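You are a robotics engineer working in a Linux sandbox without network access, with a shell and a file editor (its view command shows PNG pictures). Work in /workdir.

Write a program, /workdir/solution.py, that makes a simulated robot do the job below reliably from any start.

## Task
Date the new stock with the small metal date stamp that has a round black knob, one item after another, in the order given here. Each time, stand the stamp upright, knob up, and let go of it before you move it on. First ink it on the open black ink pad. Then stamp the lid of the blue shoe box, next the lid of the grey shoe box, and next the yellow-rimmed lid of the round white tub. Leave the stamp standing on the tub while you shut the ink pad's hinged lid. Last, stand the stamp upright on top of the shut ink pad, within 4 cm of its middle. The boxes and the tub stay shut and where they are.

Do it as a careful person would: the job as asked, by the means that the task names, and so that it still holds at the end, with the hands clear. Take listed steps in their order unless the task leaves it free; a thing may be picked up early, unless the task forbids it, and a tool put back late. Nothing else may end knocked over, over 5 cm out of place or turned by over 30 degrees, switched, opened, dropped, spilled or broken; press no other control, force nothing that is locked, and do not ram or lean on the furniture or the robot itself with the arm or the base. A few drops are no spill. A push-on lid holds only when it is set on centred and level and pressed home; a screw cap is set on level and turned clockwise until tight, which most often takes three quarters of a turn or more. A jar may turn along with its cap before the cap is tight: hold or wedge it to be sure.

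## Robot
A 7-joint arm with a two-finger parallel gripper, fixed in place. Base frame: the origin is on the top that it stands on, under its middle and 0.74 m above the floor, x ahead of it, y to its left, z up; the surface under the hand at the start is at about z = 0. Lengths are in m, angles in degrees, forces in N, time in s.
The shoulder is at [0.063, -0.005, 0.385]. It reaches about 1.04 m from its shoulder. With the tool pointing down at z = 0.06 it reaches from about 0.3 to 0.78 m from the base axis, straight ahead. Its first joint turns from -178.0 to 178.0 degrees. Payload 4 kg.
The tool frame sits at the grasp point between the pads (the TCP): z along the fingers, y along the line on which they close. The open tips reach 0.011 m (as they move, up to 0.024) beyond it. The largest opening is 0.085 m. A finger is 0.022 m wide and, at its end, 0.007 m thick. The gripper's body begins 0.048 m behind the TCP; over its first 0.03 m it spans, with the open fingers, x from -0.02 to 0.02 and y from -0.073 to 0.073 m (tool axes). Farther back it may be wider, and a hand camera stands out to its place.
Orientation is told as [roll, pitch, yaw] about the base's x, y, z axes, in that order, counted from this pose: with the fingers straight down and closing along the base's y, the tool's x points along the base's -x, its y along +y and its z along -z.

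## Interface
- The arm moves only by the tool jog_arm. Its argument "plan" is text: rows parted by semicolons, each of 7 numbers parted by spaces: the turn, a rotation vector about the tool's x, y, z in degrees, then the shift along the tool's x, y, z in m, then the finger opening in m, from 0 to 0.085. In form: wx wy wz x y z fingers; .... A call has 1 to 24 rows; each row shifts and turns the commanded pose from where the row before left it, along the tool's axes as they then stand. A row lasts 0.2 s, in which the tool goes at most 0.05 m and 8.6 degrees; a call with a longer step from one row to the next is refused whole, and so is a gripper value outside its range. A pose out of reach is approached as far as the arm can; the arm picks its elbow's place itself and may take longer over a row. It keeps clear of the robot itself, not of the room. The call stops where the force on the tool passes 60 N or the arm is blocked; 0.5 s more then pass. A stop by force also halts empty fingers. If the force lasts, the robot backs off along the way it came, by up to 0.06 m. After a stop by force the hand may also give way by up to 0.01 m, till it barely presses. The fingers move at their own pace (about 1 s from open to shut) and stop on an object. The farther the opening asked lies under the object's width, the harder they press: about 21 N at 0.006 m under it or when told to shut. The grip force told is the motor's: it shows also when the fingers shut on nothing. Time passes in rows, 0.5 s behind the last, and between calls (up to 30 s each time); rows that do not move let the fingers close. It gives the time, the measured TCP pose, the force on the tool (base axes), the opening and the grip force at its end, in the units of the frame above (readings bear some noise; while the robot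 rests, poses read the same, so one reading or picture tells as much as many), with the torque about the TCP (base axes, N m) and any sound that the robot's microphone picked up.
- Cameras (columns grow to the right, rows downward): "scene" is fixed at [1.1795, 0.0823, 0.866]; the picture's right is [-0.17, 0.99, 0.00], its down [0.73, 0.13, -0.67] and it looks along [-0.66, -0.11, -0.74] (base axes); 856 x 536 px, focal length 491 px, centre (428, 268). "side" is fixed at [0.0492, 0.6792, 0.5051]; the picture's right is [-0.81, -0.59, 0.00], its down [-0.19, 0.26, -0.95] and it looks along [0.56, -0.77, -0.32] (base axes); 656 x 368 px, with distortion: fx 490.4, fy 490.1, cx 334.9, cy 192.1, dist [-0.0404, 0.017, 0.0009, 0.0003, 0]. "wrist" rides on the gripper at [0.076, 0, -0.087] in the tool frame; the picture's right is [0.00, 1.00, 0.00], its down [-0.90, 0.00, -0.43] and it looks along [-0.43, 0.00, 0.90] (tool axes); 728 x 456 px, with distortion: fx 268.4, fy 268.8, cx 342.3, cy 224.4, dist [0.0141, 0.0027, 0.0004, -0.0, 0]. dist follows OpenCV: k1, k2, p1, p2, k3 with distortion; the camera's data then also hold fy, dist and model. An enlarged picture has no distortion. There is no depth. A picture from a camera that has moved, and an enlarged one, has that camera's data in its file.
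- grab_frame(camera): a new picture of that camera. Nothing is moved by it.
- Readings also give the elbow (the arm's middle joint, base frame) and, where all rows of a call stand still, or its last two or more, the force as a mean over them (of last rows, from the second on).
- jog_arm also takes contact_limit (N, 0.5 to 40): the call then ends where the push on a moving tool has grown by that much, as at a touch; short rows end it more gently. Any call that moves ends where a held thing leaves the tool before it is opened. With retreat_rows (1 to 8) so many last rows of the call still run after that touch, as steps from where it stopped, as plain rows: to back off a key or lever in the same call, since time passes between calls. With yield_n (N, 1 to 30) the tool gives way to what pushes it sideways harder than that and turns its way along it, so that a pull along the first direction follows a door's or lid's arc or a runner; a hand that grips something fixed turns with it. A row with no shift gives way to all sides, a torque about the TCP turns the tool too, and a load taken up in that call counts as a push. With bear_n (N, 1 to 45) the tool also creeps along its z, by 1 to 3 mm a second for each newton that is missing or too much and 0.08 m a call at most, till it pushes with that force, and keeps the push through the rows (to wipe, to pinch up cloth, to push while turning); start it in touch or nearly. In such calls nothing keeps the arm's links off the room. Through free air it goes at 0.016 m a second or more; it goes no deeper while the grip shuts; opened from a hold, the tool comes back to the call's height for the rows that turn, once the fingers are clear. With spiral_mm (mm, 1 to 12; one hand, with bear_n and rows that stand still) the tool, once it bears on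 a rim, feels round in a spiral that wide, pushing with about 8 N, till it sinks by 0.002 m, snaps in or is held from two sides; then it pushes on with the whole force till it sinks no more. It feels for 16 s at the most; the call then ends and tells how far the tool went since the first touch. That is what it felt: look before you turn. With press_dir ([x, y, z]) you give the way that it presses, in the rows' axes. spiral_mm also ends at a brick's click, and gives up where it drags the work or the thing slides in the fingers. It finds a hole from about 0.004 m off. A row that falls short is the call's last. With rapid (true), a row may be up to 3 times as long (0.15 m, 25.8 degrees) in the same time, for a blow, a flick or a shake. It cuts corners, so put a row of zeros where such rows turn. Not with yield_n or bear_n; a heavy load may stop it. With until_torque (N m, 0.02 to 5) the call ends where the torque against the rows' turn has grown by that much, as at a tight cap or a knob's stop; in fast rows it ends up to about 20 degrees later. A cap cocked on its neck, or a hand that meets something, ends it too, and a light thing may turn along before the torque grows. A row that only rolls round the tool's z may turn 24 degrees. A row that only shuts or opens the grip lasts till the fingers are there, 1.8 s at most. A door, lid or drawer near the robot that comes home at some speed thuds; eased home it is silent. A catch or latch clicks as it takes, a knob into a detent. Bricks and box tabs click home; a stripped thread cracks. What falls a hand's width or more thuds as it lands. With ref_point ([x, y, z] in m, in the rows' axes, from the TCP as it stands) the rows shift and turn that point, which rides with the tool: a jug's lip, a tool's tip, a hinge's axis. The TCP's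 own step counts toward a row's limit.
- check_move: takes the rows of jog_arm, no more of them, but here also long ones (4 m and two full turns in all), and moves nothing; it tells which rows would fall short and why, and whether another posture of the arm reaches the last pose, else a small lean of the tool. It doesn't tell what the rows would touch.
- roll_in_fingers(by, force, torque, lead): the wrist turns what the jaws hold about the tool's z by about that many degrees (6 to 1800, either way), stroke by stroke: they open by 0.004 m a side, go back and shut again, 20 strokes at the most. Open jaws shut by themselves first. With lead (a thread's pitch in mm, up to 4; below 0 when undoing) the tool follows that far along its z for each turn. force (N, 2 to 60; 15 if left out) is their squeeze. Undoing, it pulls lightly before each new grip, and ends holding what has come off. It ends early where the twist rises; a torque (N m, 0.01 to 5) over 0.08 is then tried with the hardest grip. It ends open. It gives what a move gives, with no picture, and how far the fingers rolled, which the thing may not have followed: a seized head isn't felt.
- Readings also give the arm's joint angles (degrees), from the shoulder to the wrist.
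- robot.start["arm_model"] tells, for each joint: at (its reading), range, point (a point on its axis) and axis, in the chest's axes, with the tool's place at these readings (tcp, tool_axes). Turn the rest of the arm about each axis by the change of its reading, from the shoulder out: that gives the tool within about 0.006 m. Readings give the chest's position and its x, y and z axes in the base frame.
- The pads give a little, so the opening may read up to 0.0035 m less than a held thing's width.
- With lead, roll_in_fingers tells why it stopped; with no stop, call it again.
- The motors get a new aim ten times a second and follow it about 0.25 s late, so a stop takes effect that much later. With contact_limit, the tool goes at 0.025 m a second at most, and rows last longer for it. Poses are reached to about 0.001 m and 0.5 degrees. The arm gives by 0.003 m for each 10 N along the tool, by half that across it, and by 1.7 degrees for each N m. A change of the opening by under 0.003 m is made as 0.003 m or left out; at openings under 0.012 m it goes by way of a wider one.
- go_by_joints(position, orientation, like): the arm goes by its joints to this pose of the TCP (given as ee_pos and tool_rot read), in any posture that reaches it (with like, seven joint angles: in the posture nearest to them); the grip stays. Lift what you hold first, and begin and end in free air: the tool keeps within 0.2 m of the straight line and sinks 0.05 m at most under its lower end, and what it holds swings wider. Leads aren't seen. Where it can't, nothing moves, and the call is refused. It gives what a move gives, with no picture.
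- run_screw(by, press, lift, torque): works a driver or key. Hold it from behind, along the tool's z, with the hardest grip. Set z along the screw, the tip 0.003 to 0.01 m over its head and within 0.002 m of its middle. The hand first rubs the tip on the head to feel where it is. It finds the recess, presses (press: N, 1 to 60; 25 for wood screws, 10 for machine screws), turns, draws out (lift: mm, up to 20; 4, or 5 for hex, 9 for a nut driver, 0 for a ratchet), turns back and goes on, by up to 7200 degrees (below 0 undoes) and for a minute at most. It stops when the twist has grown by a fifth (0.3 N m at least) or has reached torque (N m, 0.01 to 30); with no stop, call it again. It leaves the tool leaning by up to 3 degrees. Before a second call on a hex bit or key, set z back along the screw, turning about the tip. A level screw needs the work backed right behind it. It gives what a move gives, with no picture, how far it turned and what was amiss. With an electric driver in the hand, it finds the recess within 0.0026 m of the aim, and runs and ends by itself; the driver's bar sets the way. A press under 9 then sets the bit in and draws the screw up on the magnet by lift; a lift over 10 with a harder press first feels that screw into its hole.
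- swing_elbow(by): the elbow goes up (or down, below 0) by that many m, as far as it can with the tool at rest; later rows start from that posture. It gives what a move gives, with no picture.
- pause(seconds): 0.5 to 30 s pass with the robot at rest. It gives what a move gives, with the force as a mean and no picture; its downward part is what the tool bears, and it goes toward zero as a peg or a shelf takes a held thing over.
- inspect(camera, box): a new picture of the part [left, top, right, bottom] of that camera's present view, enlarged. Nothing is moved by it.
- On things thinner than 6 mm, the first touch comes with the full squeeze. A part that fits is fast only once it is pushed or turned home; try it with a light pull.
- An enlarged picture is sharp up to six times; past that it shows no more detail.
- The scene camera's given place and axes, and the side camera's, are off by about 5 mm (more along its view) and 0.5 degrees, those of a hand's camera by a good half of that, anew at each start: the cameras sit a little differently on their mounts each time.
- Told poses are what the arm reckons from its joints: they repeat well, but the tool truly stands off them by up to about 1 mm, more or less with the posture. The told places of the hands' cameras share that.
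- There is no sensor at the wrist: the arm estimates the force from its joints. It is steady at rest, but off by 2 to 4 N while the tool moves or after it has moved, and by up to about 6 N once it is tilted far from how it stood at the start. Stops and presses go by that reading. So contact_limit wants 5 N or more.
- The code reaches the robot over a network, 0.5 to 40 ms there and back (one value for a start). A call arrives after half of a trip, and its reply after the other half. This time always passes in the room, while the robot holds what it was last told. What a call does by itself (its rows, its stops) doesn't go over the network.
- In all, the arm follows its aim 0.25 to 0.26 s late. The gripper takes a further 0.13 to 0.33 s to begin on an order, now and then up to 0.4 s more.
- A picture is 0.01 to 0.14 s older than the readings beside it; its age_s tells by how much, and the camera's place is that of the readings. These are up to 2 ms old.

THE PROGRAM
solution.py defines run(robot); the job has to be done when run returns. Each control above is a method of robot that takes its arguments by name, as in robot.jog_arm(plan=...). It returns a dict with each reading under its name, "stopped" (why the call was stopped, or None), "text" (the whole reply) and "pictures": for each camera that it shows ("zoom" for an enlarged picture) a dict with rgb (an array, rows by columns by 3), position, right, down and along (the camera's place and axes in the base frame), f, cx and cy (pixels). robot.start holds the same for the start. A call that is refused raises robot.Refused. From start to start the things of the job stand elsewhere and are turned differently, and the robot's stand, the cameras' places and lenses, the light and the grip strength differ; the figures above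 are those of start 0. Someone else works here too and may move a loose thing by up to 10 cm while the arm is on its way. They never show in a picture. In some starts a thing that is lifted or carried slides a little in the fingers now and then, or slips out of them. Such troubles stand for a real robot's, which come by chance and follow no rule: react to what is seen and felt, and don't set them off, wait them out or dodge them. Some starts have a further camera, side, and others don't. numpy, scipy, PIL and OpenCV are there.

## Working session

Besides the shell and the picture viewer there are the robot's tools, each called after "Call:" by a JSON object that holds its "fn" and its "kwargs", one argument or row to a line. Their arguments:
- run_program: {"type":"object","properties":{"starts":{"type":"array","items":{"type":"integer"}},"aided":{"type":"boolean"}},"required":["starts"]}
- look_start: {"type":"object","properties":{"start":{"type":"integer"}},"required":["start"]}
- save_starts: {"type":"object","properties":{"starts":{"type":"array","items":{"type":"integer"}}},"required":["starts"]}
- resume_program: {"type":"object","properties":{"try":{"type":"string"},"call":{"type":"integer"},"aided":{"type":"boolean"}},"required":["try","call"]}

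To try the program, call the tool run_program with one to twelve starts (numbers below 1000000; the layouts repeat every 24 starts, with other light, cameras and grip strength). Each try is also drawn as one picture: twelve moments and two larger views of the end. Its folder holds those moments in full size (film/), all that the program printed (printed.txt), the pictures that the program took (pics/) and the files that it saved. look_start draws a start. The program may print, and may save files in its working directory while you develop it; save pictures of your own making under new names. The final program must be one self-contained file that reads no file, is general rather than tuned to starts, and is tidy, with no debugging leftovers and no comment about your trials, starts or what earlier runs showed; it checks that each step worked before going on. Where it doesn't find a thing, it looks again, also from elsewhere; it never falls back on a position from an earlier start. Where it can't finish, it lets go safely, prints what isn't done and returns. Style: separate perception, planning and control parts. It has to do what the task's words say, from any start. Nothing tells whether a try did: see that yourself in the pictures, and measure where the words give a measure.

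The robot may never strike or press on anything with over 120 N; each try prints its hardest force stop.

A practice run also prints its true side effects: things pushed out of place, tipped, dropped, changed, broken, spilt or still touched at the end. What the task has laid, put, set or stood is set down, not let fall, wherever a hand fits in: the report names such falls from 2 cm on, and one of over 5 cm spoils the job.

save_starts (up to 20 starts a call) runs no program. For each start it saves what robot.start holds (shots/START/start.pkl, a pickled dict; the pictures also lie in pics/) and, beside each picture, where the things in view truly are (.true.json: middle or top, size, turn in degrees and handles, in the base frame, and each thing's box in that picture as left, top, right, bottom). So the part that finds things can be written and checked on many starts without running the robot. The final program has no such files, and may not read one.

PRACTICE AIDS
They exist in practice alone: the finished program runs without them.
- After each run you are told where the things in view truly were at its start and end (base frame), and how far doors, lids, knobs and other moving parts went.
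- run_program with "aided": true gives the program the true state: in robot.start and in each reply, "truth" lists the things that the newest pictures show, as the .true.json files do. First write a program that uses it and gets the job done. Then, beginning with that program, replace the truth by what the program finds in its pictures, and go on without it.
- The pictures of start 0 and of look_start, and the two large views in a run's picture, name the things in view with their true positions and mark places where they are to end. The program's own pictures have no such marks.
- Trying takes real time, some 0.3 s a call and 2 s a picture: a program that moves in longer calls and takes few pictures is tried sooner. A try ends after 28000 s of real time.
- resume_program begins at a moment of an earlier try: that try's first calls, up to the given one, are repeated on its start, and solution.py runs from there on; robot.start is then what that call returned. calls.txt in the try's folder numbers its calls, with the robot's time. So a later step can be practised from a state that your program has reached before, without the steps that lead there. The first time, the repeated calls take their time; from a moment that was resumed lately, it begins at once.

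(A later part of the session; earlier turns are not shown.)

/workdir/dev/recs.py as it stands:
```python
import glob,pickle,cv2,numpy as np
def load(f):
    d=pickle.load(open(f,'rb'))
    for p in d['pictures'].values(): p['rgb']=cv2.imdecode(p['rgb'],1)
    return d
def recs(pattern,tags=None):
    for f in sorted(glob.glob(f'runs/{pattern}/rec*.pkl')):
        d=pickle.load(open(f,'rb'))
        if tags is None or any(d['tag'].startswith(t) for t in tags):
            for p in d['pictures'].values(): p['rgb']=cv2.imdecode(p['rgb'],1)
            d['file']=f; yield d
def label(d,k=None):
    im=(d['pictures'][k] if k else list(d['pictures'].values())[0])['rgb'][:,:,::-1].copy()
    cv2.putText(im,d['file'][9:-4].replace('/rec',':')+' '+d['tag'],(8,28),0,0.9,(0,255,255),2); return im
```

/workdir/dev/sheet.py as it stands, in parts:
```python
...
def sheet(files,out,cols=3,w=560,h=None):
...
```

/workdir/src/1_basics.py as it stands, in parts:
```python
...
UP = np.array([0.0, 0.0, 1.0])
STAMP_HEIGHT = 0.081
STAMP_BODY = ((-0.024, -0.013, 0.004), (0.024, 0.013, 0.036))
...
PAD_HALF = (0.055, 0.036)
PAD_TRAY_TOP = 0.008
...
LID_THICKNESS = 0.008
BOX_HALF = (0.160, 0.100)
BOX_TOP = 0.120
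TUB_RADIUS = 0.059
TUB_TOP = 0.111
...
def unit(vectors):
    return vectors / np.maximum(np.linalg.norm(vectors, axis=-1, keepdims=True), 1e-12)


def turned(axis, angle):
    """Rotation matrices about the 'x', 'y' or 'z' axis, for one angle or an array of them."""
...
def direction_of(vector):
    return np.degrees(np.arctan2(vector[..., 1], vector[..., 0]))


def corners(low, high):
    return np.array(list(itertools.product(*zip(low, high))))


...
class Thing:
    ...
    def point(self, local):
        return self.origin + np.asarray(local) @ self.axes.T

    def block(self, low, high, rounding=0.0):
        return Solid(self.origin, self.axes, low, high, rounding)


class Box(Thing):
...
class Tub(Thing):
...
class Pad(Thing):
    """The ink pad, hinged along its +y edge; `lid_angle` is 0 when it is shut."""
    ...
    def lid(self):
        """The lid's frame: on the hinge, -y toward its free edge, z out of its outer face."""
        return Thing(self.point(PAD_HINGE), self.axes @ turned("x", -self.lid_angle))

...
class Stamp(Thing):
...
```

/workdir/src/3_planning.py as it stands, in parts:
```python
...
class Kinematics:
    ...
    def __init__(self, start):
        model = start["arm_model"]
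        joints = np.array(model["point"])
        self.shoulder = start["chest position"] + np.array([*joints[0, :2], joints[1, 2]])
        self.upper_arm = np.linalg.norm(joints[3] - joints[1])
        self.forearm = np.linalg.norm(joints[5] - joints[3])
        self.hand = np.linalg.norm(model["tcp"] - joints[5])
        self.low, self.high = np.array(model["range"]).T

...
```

View /workdir/dev/s.png

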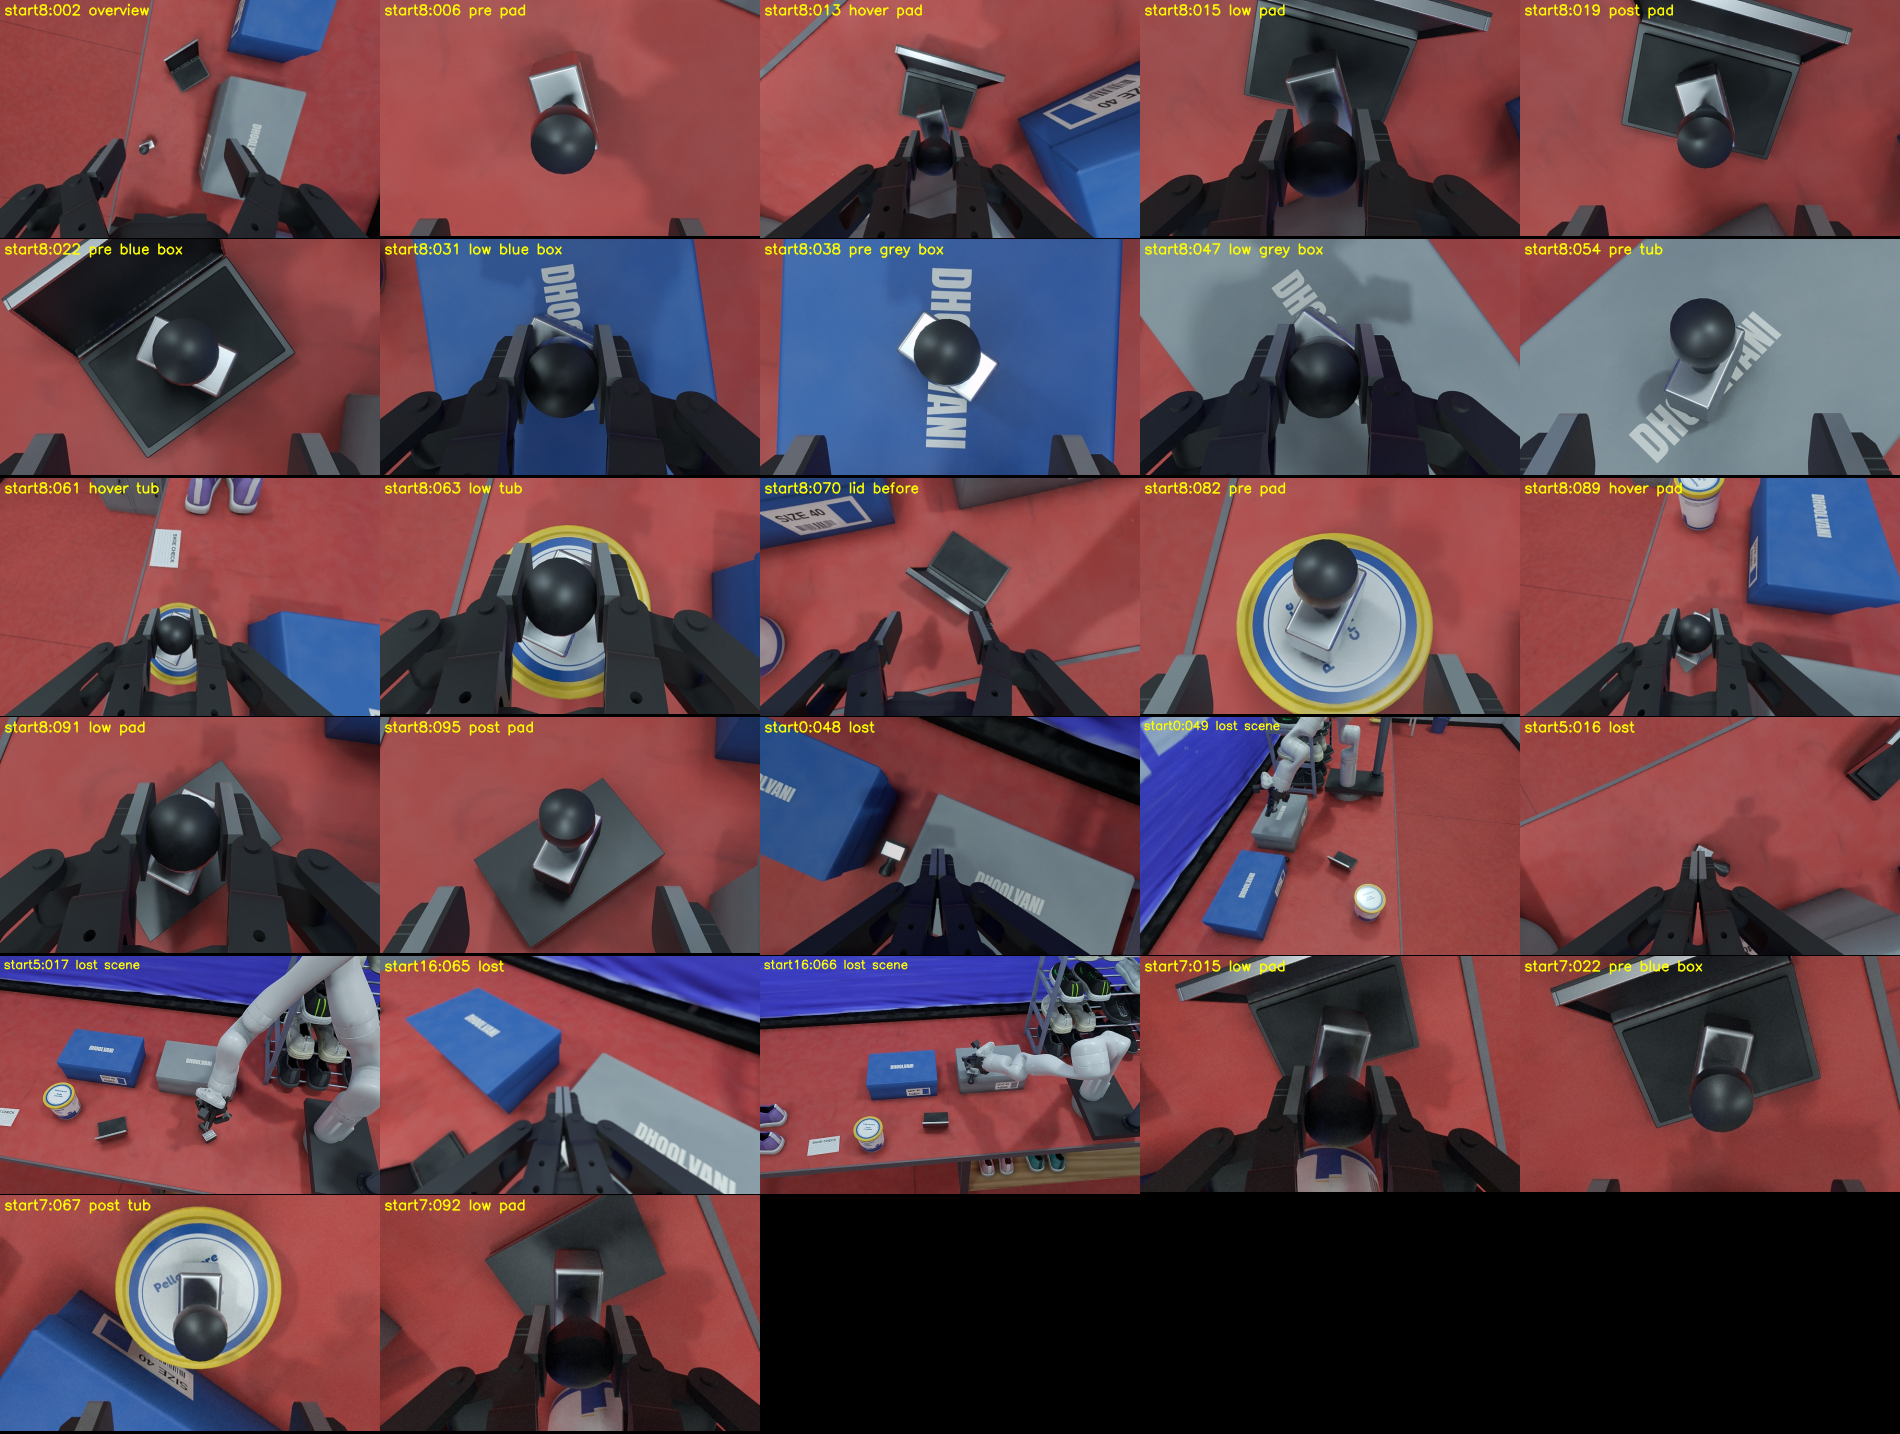

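```bash
cd /workdir; cat > src/2a_engine.py <<'EOF'
# ======================================================================================
# Perception
# ======================================================================================


class Mesh:
    """A convex part: its face planes, and short pieces of its edges."""

    def __init__(self, vertices, spacing):
        hull = ConvexHull(vertices)
        self.planes = np.unique(hull.equations.round(6), axis=0)
        pieces = []
        for face, (simplex, neighbours) in enumerate(zip(hull.simplices, hull.neighbors)):
            for opposite, other in enumerate(neighbours):
                normals = hull.equations[[face, other], :3]
                if other > face and normals[0] @ normals[1] < 0.9999:
                    start, end = vertices[np.delete(simplex, opposite)]
                    count = int(np.ceil(np.linalg.norm(end - start) / spacing))
                    step = (end - start) / count
                    pieces += [(start + (i + 0.5) * step, step, *normals) for i in range(count)]
        self.points, self.steps, *self.normals = np.array(pieces).transpose(1, 0, 2)
        self.sharp = (self.normals[0] * self.normals[1]).sum(axis=1) < 0.5

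    def edges_seen_from(self, eye):
        first, second = (((eye - self.points) * normal).sum(axis=1) > 0
                         for normal in self.normals)
        seen = (first != second) | (first & self.sharp)
        return self.points[seen], self.steps[seen]

    def hides(self, eye, points):
        """Which of the points the part hides from the eye."""
        height = self.planes[:, :3] @ eye + self.planes[:, 3] + 0.0003
        slope = (points - eye) @ self.planes[:, :3].T
        crossing = -height / np.where(np.abs(slope) < 1e-12, 1e-12, slope)
        entry = np.where(slope < 0, crossing, 0.0).max(axis=1)
        return entry < np.where(slope >= 0, crossing, 1.0).min(axis=1).clip(max=1.0)


def block_mesh(low, high, spacing):
    return Mesh(corners(low, high), spacing)


def round_mesh(profile, spacing, sides=24):
    """A part turned about z, from its (radius, height) profile."""
    turns = turned("z", np.arange(sides) * 360.0 / sides)
    return Mesh(np.vstack([turns @ [radius, 0.0, height] for radius, height in profile]), spacing)


STAMP_MESHES = [
    block_mesh(*STAMP_BODY, 0.003),
    round_mesh([(0.0078, 0.036), (0.0068, 0.052)], 0.004, 16),
    round_mesh([(0.0068, 0.051), (0.0138, 0.066), (0.0150, 0.074), (0.0095, 0.0795),
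                (0.001, STAMP_HEIGHT)], 0.004)]
TRAY_MESH = block_mesh((-PAD_HALF[0], -PAD_HALF[1], 0.0), (*PAD_HALF, PAD_TRAY_TOP), 0.005)
LID_MESH = block_mesh((-PAD_HALF[0], -2 * PAD_HALF[1], 0.0),
                      (PAD_HALF[0], 0.0, LID_THICKNESS), 0.005)
BOX_MESHES = [block_mesh((-BOX_HALF[0], -BOX_HALF[1], 0.084), (*BOX_HALF, BOX_TOP), 0.015),
              block_mesh((-0.156, -0.096, 0.0), (0.156, 0.096, 0.090), 0.015)]
TUB_MESHES = [round_mesh([(TUB_RADIUS, 0.102), (TUB_RADIUS, TUB_TOP)], 0.008, 36),
              round_mesh([(0.048, 0.0), (0.055, 0.105)], 0.010, 36)]


def meshes_of(thing):
    """The thing's convex parts, each with the frame that it is given in."""
    if isinstance(thing, Pad):
        return [(TRAY_MESH, thing), (LID_MESH, thing.lid())]
    meshes = {Stamp: STAMP_MESHES, Box: BOX_MESHES, Tub: TUB_MESHES}[type(thing)]
    return [(mesh, thing) for mesh in meshes]


def hidden_by(parts, eye, points):
    hidden = np.zeros(len(points), bool)
    for mesh, frame in parts:
        hidden |= mesh.hides(frame.local(eye), frame.local(points))
    return hidden


class View:
    """A picture without distortion, its camera, and where the robot blocks the sight."""

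    def __init__(self, picture, robot_parts=(), others=(), table_level=None, shift=0.0):
        self.position = picture["position"] + shift
        self.axes = np.column_stack([picture["right"], picture["down"], picture["along"]])
        self.focal = np.array([picture["f"], picture.get("fy", picture["f"])])
        self.centre = np.array([picture["cx"], picture["cy"]]) - 0.5
        self.rgb = np.ascontiguousarray(picture["rgb"], np.uint8)
        if np.any(picture.get("dist", 0)):
            matrix = np.vstack([np.column_stack([np.diag(self.focal), self.centre]), UP])
            self.rgb = cv2.undistort(self.rgb, matrix, np.array(picture["dist"], float))
        self.size = np.array(self.rgb.shape[1::-1])
        self.table_level = table_level
        self.free = np.zeros(self.rgb.shape[:2], np.uint8)
        self.free[3:-3, 3:-3] = 1
        for part in robot_parts:
            if self.depth(part).min() > 0.005:
                hull = cv2.convexHull(self.project(part).round().astype(np.int32))
                cv2.fillConvexPoly(self.free, hull, 0)
        self.edge_maps = {}

    def depth(self, points):
        return (points - self.position) @ self.axes[:, 2]

    def project(self, points):
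        local = (points - self.position) @ self.axes
        return self.centre + self.focal * local[..., :2] / np.maximum(local[..., 2:], 1e-3)

    def pixels_per_metre(self, point):
        return self.focal[0] / max(self.depth(point), 0.02)

    def shows(self, points):
        return lookup(self.free, self.project(points)) > 0

    def edges(self, blur):
        """Edge strength (0 to 1) and doubled direction, as one complex number per pixel."""
        blur = 2.0 ** (round(2 * np.log2(max(blur, 0.7))) / 2)
        if blur not in self.edge_maps:
            smooth = cv2.GaussianBlur(np.log(self.rgb + np.float32(20.0)), (0, 0), blur)
            dx, dy = (cv2.Sobel(smooth, cv2.CV_32F, *order) * (blur / 8)
                      for order in ((1, 0), (0, 1)))
            xx, yy, xy = (cv2.transform(product, np.ones((1, 3)) / 3)
                          for product in (dx * dx, dy * dy, dx * dy))
            strength = np.sqrt(xx + yy) + 1e-6
            self.edge_maps[blur] = ((xx - yy + 2j * xy) / (strength * (strength + 0.025))
                                    * self.free).astype(np.complex64)
        return self.edge_maps[blur]


def lookup(image, pixels):
    """The image's values at the nearest pixels; its border stands for all that is outside."""
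    columns = np.clip(pixels[..., 0] + 0.5, 0, image.shape[1] - 1).astype(np.intp)
    rows = np.clip(pixels[..., 1] + 0.5, 0, image.shape[0] - 1).astype(np.intp)
    return image[rows, columns]


class Outline:
    """The edges that a thing would show in a view, as short weighted pieces."""

    def __init__(self, view, parts, others=()):
        self.view = view
        eye, pieces = view.position, []
        for index, (mesh, frame) in enumerate(parts):
            points, steps = mesh.edges_seen_from(frame.local(eye))
            points, steps = frame.point(points), steps @ frame.axes.T
            seen = ~hidden_by(parts[:index] + parts[index + 1:], eye, points)
            pieces.append((points[seen], steps[seen], np.full(seen.sum(), index)))
        self.points, steps, self.part = (np.concatenate(column) for column in zip(*pieces))
        self.pixels = view.project(self.points)
        along = view.project(self.points + steps / 2) - view.project(self.points - steps / 2)
        self.scale = view.pixels_per_metre(self.points.mean(axis=0))
        self.normals = unit(along) @ [[0.0, 1.0], [-1.0, 0.0]]
        self.lengths = np.linalg.norm(along, axis=1) / self.scale
        self.in_sight = ~hidden_by(others, eye, self.points)
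        self.facing = (self.normals @ [1.0, -1j]) ** 2

    def match(self, pixels, blur):
        """How well the picture's edges at these pixels run along the pieces (-1 to 1)."""
        return (lookup(self.view.edges(blur * self.scale), pixels) * self.facing).real

    def share_seen(self):
        return self.lengths @ (self.in_sight & self.view.shows(self.points)) / self.lengths.sum()

    def scores(self, shifts, blur):
        """The mean match, for each of several small shifts of the thing."""
        middle = self.points.mean(axis=0)
        moves = self.view.project(middle + shifts) - self.view.project(middle)
        pixels = self.pixels + moves[:, None]
        weights = self.lengths * self.in_sight
        seen = lookup(self.view.free, pixels) @ weights
        return self.match(pixels, blur) @ weights / (0.75 * seen + 0.25 * self.lengths.sum())

    def pull(self, reach, blur):
        """For each piece: the gradient of its offset across the edge with its position,
        the offset to the edges nearby (m), and the weight that this finding deserves."""
        offsets = np.linspace(-2.5, 2.5, 21)[:, None] * reach
        match = self.match(self.pixels + (offsets * self.scale)[..., None] * self.normals, blur)
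        votes = np.maximum(match, 0.0) ** 4 * np.exp(-0.5 * (offsets / reach) ** 2)
        total = votes.sum(axis=0) + 1e-9
        gradient = np.stack([((self.view.project(self.points + 1e-4 * axis) - self.pixels)
                              * self.normals).sum(axis=1) for axis in np.eye(3)], axis=1)
        weight = self.lengths * self.in_sight * total / (total + 0.2)
        return gradient / (1e-4 * self.scale), (votes * offsets).sum(axis=0) / total, weight


def refined(thing, views, give, others=(), reach=0.003, blur=0.0007, parts_of=meshes_of):
    """Fit a thing's outline to the pictures' edges. `give` tells how far it may plausibly be
    off: along x, y and z (m), about them (degrees), and in a pad's lid angle."""
    give = np.r_[give[:3], np.radians(give[3:]), np.zeros(7 - len(give))]
    moved = np.zeros(7)
    for stage_reach in np.r_[np.geomspace(reach, blur, 7), [blur] * 3]:
        parts = parts_of(thing)
        matrix, vector = np.eye(7), -moved
        for view in views:
            outline = Outline(view, parts, others)
            gradient, offset, weight = outline.pull(stage_reach, max(blur, stage_reach / 2))
            swing = np.zeros(len(offset))
            if isinstance(thing, Pad):
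                arms = outline.points - thing.lid().origin
                swing = np.cross(gradient, arms) @ thing.axes[:, 0] * (outline.part == 1)
            rows = np.column_stack([gradient, np.cross(outline.points - thing.origin, gradient),
                                    swing]) * give
            weight = weight / (0.02 * stage_reach ** 2)
            matrix = matrix + (rows.T * weight) @ rows
            vector = vector + 1.5 * (rows.T * weight) @ offset
        step = np.linalg.solve(matrix, vector)
        moved, step = moved + step, step * give
        thing = replace(thing, origin=thing.origin + step[:3],
                        axes=Rotation.from_rotvec(step[3:6]).as_matrix() @ thing.axes)
        if isinstance(thing, Pad):
            thing = replace(thing, lid_angle=thing.lid_angle + np.degrees(step[6]))
    return thing


def level_shifts(radius, step):
    line = np.arange(-int(radius / step), int(radius / step) + 1) * step
    shifts = np.array(list(itertools.product(line, line, [0.0])))
    return shifts[np.linalg.norm(shifts, axis=1) <= radius]


def best_fits(guesses, view, radius, grain, give, others=(), keep=3):
    """Slide each guess about within a radius, refine the best; (score, thing), best first."""
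    shifts, placed = level_shifts(radius, 1.5 * grain), []
    for guess in guesses:
        scores = Outline(view, meshes_of(guess), others).scores(shifts, grain)
        placed.append((scores.max(), replace(guess, origin=guess.origin + shifts[scores.argmax()])))
    fits = [refined(thing, [view], give, others, 1.5 * grain, grain / 2)
            for _, thing in ranked(placed)[:keep]]
    return ranked([(fit_score(thing, [view], grain / 2, others), thing) for thing in fits])


def fit_score(thing, views, blur, others=()):
    return float(np.mean([Outline(view, meshes_of(thing), others).scores(np.zeros((1, 3)), blur)
                          for view in views]))


def ranked(scored):
    return sorted(scored, key=lambda pair: -pair[0])


EOF
python3 - <<'EOF'
import re
p='/workdir/src/1_basics.py'; s=open(p).read()
s=s.replace('''    def block(self, low, high, rounding=0.0):''','''    def local(self, points):
        return (points - self.origin) @ self.axes

    def block(self, low, high, rounding=0.0):''')
open(p,'w').write(s)
EOF
cat > dev/vis.py <<'EOF'
def draw(view,thing,im=None,col=(0,255,0),parts=None):
    im=view.rgb[:,:,::-1].copy() if im is None else im
    o=Outline(view,parts or meshes_of(thing))
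    for p,n,l in zip(o.pixels,o.normals,o.lengths):
        t=np.array([n[1],-n[0]])*l*o.scale*0.3
        cv2.line(im,tuple(((p-t)*16).astype(int)),tuple(((p+t)*16).astype(int)),col,1,cv2.LINE_AA,4)
    return im
def crop(view,im,P,half):
    u=view.project(P); h=int(view.pixels_per_metre(P)*half)
    return cv2.getRectSubPix(im,(int(2*h),int(2*h)),tuple(map(float,u)))
def true_things(k):
    out={}
    def base(t): return np.array([*t['centre'][:2],0.]),turned('z',t['yaw'])
    t=k['date stamp']
    if t['tilt']<6: out['stamp']=Stamp(np.array([*t['centre'][:2],t['foot_top_z'][0]]),turned('z',t['yaw']))
    out['pad']=Pad(*base(k['ink pad']),k['ink pad lid']['now']); out['tub']=Tub(*base(k['lid']))
    out['box0']=Box(*base(k['box0'])); out['box1']=Box(*base(k['box1']))
    return out
EOF
cat > dev/t1.py <<'EOF'
import sys,json; sys.path.insert(0,'dev')
from recs import *; from sheet import sheet
for f in('src/1_basics.py','src/2a_engine.py','dev/vis.py'): exec(open(f).read())
def pic(f):
    c={k:np.array(v) if isinstance(v,list) else v for k,v in json.load(open(f+'.json')).items()}; c['rgb']=cv2.imread(f+'.png')[:,:,::-1]; return c
T=true_things(load('runs/004_start0/rec000.pkl')['known'])
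ims=[]
for f,n,h in(('002_start0/pics/001_zoom','stamp',.045),('002_start0/pics/003_zoom','stamp',.048),('002_start0/pics/008_zoom','stamp',.04),('002_start0/pics/002_zoom','pad',.075),('002_start0/pics/004_zoom','pad',.075),('002_start0/pics/030_zoom','pad',.08)):
    v=View(pic('runs/'+f)); sc,t=best_fits([T[n]],v,0.02,0.0015,(.01,.01,0,0,0,10,10))[0]
    print(f,sc,(t.origin-T[n].origin).round(4),direction_of(t.axes[:,0]),getattr(t,'lid_angle',0))
    ims.append(crop(v,draw(v,t),t.point([0,0.015*(n=='pad'),.04]),h))
sheet(ims,'dev/s.png',3,560,560)
EOF
python3 dev/t1.py
```

```text
002_start0/pics/001_zoom 0.6324553191491307 [ 0.0002 -0.003   0.    ] 73.51896733252062 0
002_start0/pics/003_zoom 0.6160326832321836 [ 0.0036 -0.0092  0.    ] 74.31858718535817 0
002_start0/pics/008_zoom 0.6733369111083474 [ 0.0003 -0.0004  0.    ] 72.35626653852114 0
002_start0/pics/002_zoom 0.816309927147071 [-0.002  -0.0022  0.    ] -112.14373922612134 110.19594236551612
002_start0/pics/004_zoom 0.711974738786208 [ 0.008  -0.0112  0.    ] -111.43197069066561 102.96866763260968
002_start0/pics/030_zoom 0.7324104597821952 [0.0004 0.     0.    ] -112.4523572296381 108.99203263758251
```

View /workdir/dev/s.png

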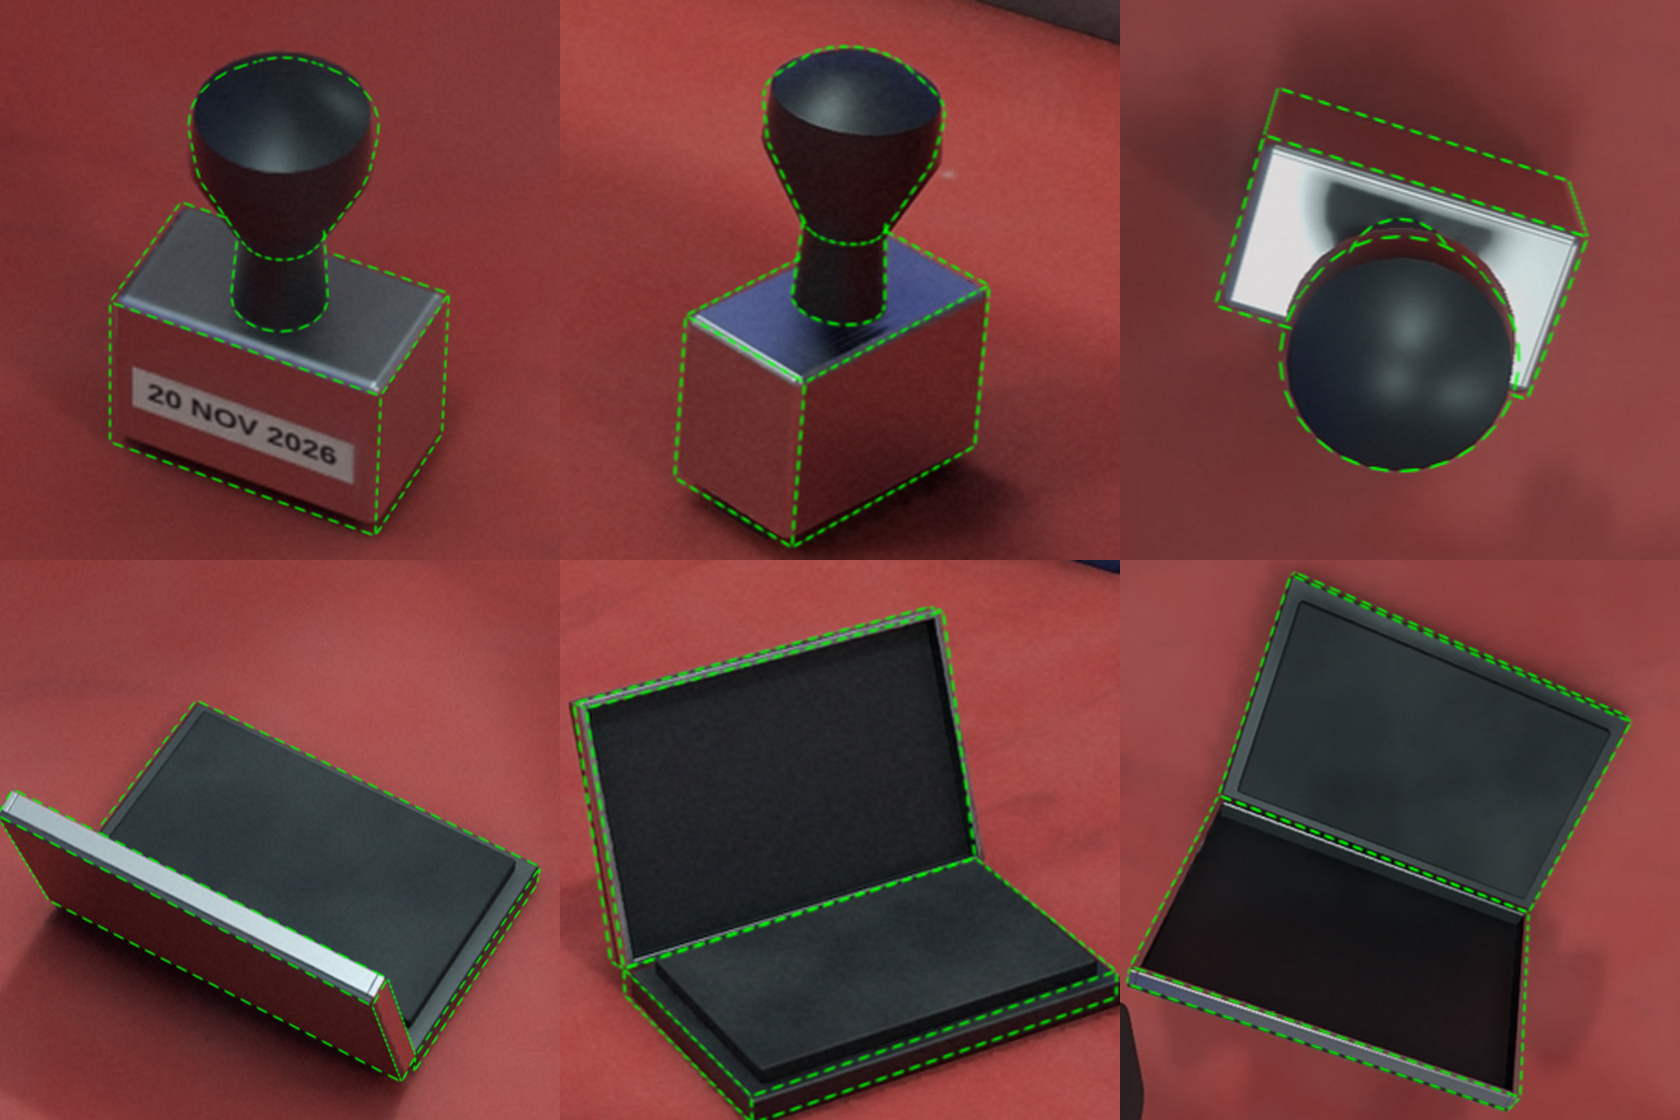

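```bash
cd /workdir; ls; ls src dev runs; wc -l src/* dev/*.py; cat src/1_basics.py
```

```text
dev
pics
runs
shots
solution.py
src
start0
dev:
aided_job.py
base.py
g2.py
grid.py
nullfit.py
offline_plan.py
recs.py
s.png
sheet.py
sheet0.png
sheet1.png
sheet2.png
sheet3.png
t1.py
vis.py

runs:
002_start0
003_start0
004_start0
004_start12
004_start16
004_start5
004_start7
004_start8

src:
1_basics.py
2a_engine.py
3_planning.py
4_control.py
  203 src/1_basics.py
  238 src/2a_engine.py
  233 src/3_planning.py
   95 src/4_control.py
  103 dev/aided_job.py
   48 dev/base.py
   13 dev/g2.py
   15 dev/grid.py
   28 dev/nullfit.py
   16 dev/offline_plan.py
   14 dev/recs.py
   14 dev/sheet.py
   12 dev/t1.py
   18 dev/vis.py
 1050 total
"""Ink a date stamp, stamp two shoe boxes and a tub, shut the ink pad, park the stamp on it.

The parts, in this order: shapes, perception, planning, control, and the job itself.
Lengths are in m and angles in degrees. A hand pose is an array (x, y, z, heading, lean):
the fingers close along a level line and lean from straight down toward the heading, which
is also the side of the hand that its camera is on.
"""
import itertools
from dataclasses import dataclass, field, replace

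import cv2
import numpy as np
from scipy import ndimage
from scipy.spatial import ConvexHull
from scipy.spatial.transform import Rotation

# ======================================================================================
# Shapes
# ======================================================================================

UP = np.array([0.0, 0.0, 1.0])

STAMP_HEIGHT = 0.081
STAMP_BODY = ((-0.024, -0.013, 0.004), (0.024, 0.013, 0.036))
KNOB_HEIGHT = 0.070
KNOB_RADIUS = 0.015

PAD_HALF = (0.055, 0.036)
PAD_TRAY_TOP = 0.008
PAD_FELT_TOP = 0.013
PAD_HINGE = np.array([0.0, 0.036, 0.008])
LID_THICKNESS = 0.008

BOX_HALF = (0.160, 0.100)
BOX_TOP = 0.120
TUB_RADIUS = 0.059
TUB_TOP = 0.111

ROBOT_STAND = ((-0.07, -0.13, 0.0), (0.14, 0.245, 0.105))


class Unfinished(Exception):
    """A step of the job cannot be done."""


def wrapped(angle):
    return (np.asarray(angle) + 180.0) % 360.0 - 180.0


def unit(vectors):
    return vectors / np.maximum(np.linalg.norm(vectors, axis=-1, keepdims=True), 1e-12)


def turned(axis, angle):
    """Rotation matrices about the 'x', 'y' or 'z' axis, for one angle or an array of them."""
    cos, sin = np.cos(np.radians(angle)), np.sin(np.radians(angle))
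    i = "xyz".index(axis)
    j, k = (i + 1) % 3, (i + 2) % 3
    matrix = np.zeros(np.shape(angle) + (3, 3))
    matrix[..., i, i] = 1.0
    matrix[..., j, j] = matrix[..., k, k] = cos
    matrix[..., k, j], matrix[..., j, k] = sin, -sin
    return matrix


def direction_of(vector):
    return np.degrees(np.arctan2(vector[..., 1], vector[..., 0]))


def corners(low, high):
    return np.array(list(itertools.product(*zip(low, high))))


def hand_axes(poses):
    """The tool's x, y and z axes, as columns, of one hand pose or an array of them."""
    return turned("z", poses[..., 3]) @ turned("y", -poses[..., 4]) @ np.diag([1.0, -1.0, -1.0])


def shifted(poses, shift):
    result = np.array(poses, float)
    result[..., :3] += shift
    return result


def backed_off(poses, distance):
    return shifted(poses, -distance * hand_axes(poses)[..., 2])


def finger_reach(opening):
    """How far the fingertips stand out beyond the grasp point."""
    return float(np.interp(opening, [0.0, 0.03, 0.06, 0.085], [0.024, 0.022, 0.018, 0.011]))


def hand_parts(opening):
    """The hand as convex parts in the tool frame, the two fingers first."""
    gap, tip = opening / 2, finger_reach(opening)
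    finger = np.vstack([corners((-0.011, gap, tip - 0.039), (0.011, gap + 0.007, tip)),
                        corners((-0.008, gap, tip - 0.039), (0.008, gap + 0.014, tip - 0.007))])
    links = np.vstack([corners((-0.020, gap, tip - 0.052), (0.020, gap + 0.030, tip - 0.038)),
                       corners((-0.020, 0.008, -0.088), (0.020, 0.060 + 0.3 * gap, -0.066))])
    palm = corners((-0.020, -0.042, -0.100), (0.020, 0.042, -0.048))
    plug = corners((-0.058, -0.018, -0.122), (-0.030, 0.018, -0.082))
    camera = corners((0.062, -0.015, -0.118), (0.098, 0.015, -0.082))
    sensor = corners((0.030, -0.046, -0.170), (0.076, 0.046, -0.142))
    ring = turned("z", np.arange(0, 360, 45)) @ [0.046, 0.0, 0.0]
    barrel = np.vstack([0.9 * ring - 0.100 * UP, ring - 0.340 * UP])
    mirror = np.array([1.0, -1.0, 1.0])
    return [finger, finger * mirror, links, links * mirror, palm, plug, camera, sensor, barrel]


@dataclass(frozen=True)
class Solid:
    """A block that the hand keeps clear of; `rounding` rounds its upright edges."""
    origin: np.ndarray
    axes: np.ndarray
    low: tuple
    high: tuple
    rounding: float = 0.0

    def distance(self, points):
        low, high = np.array(self.low), np.array(self.high)
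        beyond = np.abs((points - self.origin) @ self.axes - (low + high) / 2) - (high - low) / 2
        flat = beyond[..., :2] + self.rounding
        sideways = (np.linalg.norm(np.maximum(flat, 0), axis=-1)
                    + np.minimum(flat.max(axis=-1), 0) - self.rounding)
        upward = beyond[..., 2]
        return (np.hypot(np.maximum(sideways, 0), np.maximum(upward, 0))
                + np.minimum(np.maximum(sideways, upward), 0))


@dataclass(frozen=True)
class Thing:
    """Where a thing is: the middle of its foot and its axes."""
    origin: np.ndarray
    axes: np.ndarray = field(default_factory=lambda: np.eye(3))

    def point(self, local):
        return self.origin + np.asarray(local) @ self.axes.T

    def local(self, points):
        return (points - self.origin) @ self.axes

    def block(self, low, high, rounding=0.0):
        return Solid(self.origin, self.axes, low, high, rounding)


class Box(Thing):
    top = BOX_TOP
    leeway = 0.05

    def solids(self):
        return [self.block((-BOX_HALF[0], -BOX_HALF[1], 0.0), (*BOX_HALF, BOX_TOP))]


class Tub(Thing):
    top = TUB_TOP
    leeway = 0.02

    def solids(self):
        radius = TUB_RADIUS
        return [self.block((-radius, -radius, 0.0), (radius, radius, TUB_TOP), radius)]


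@dataclass(frozen=True)
class Pad(Thing):
    """The ink pad, hinged along its +y edge; `lid_angle` is 0 when it is shut."""
    lid_angle: float = 0.0
    leeway = 0.005

    @property
    def shut(self):
        return self.lid_angle < 8.0

    @property
    def top(self):
        return PAD_TRAY_TOP + LID_THICKNESS if self.shut else PAD_FELT_TOP

    def lid(self):
        """The lid's frame: on the hinge, -y toward its free edge, z out of its outer face."""
        return Thing(self.point(PAD_HINGE), self.axes @ turned("x", -self.lid_angle))

    def solids(self):
        length, width = PAD_HALF
        return [self.block((-length, -width, 0.0), (length, width, PAD_FELT_TOP)),
                self.lid().block((-length, -2 * width, 0.0), (length, 0.0, LID_THICKNESS))]


class Stamp(Thing):
    @property
    def knob(self):
        return self.point(KNOB_HEIGHT * UP)

    @property
    def tilt(self):
        return float(np.degrees(np.arccos(np.clip(self.axes[2, 2], -1.0, 1.0))))

    def solids(self):
        low, high = STAMP_BODY
        radius = KNOB_RADIUS
        return [self.block((*low[:2], 0.0), high),
                self.block((-radius, -radius, high[2]), (radius, radius, STAMP_HEIGHT), radius)]
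```

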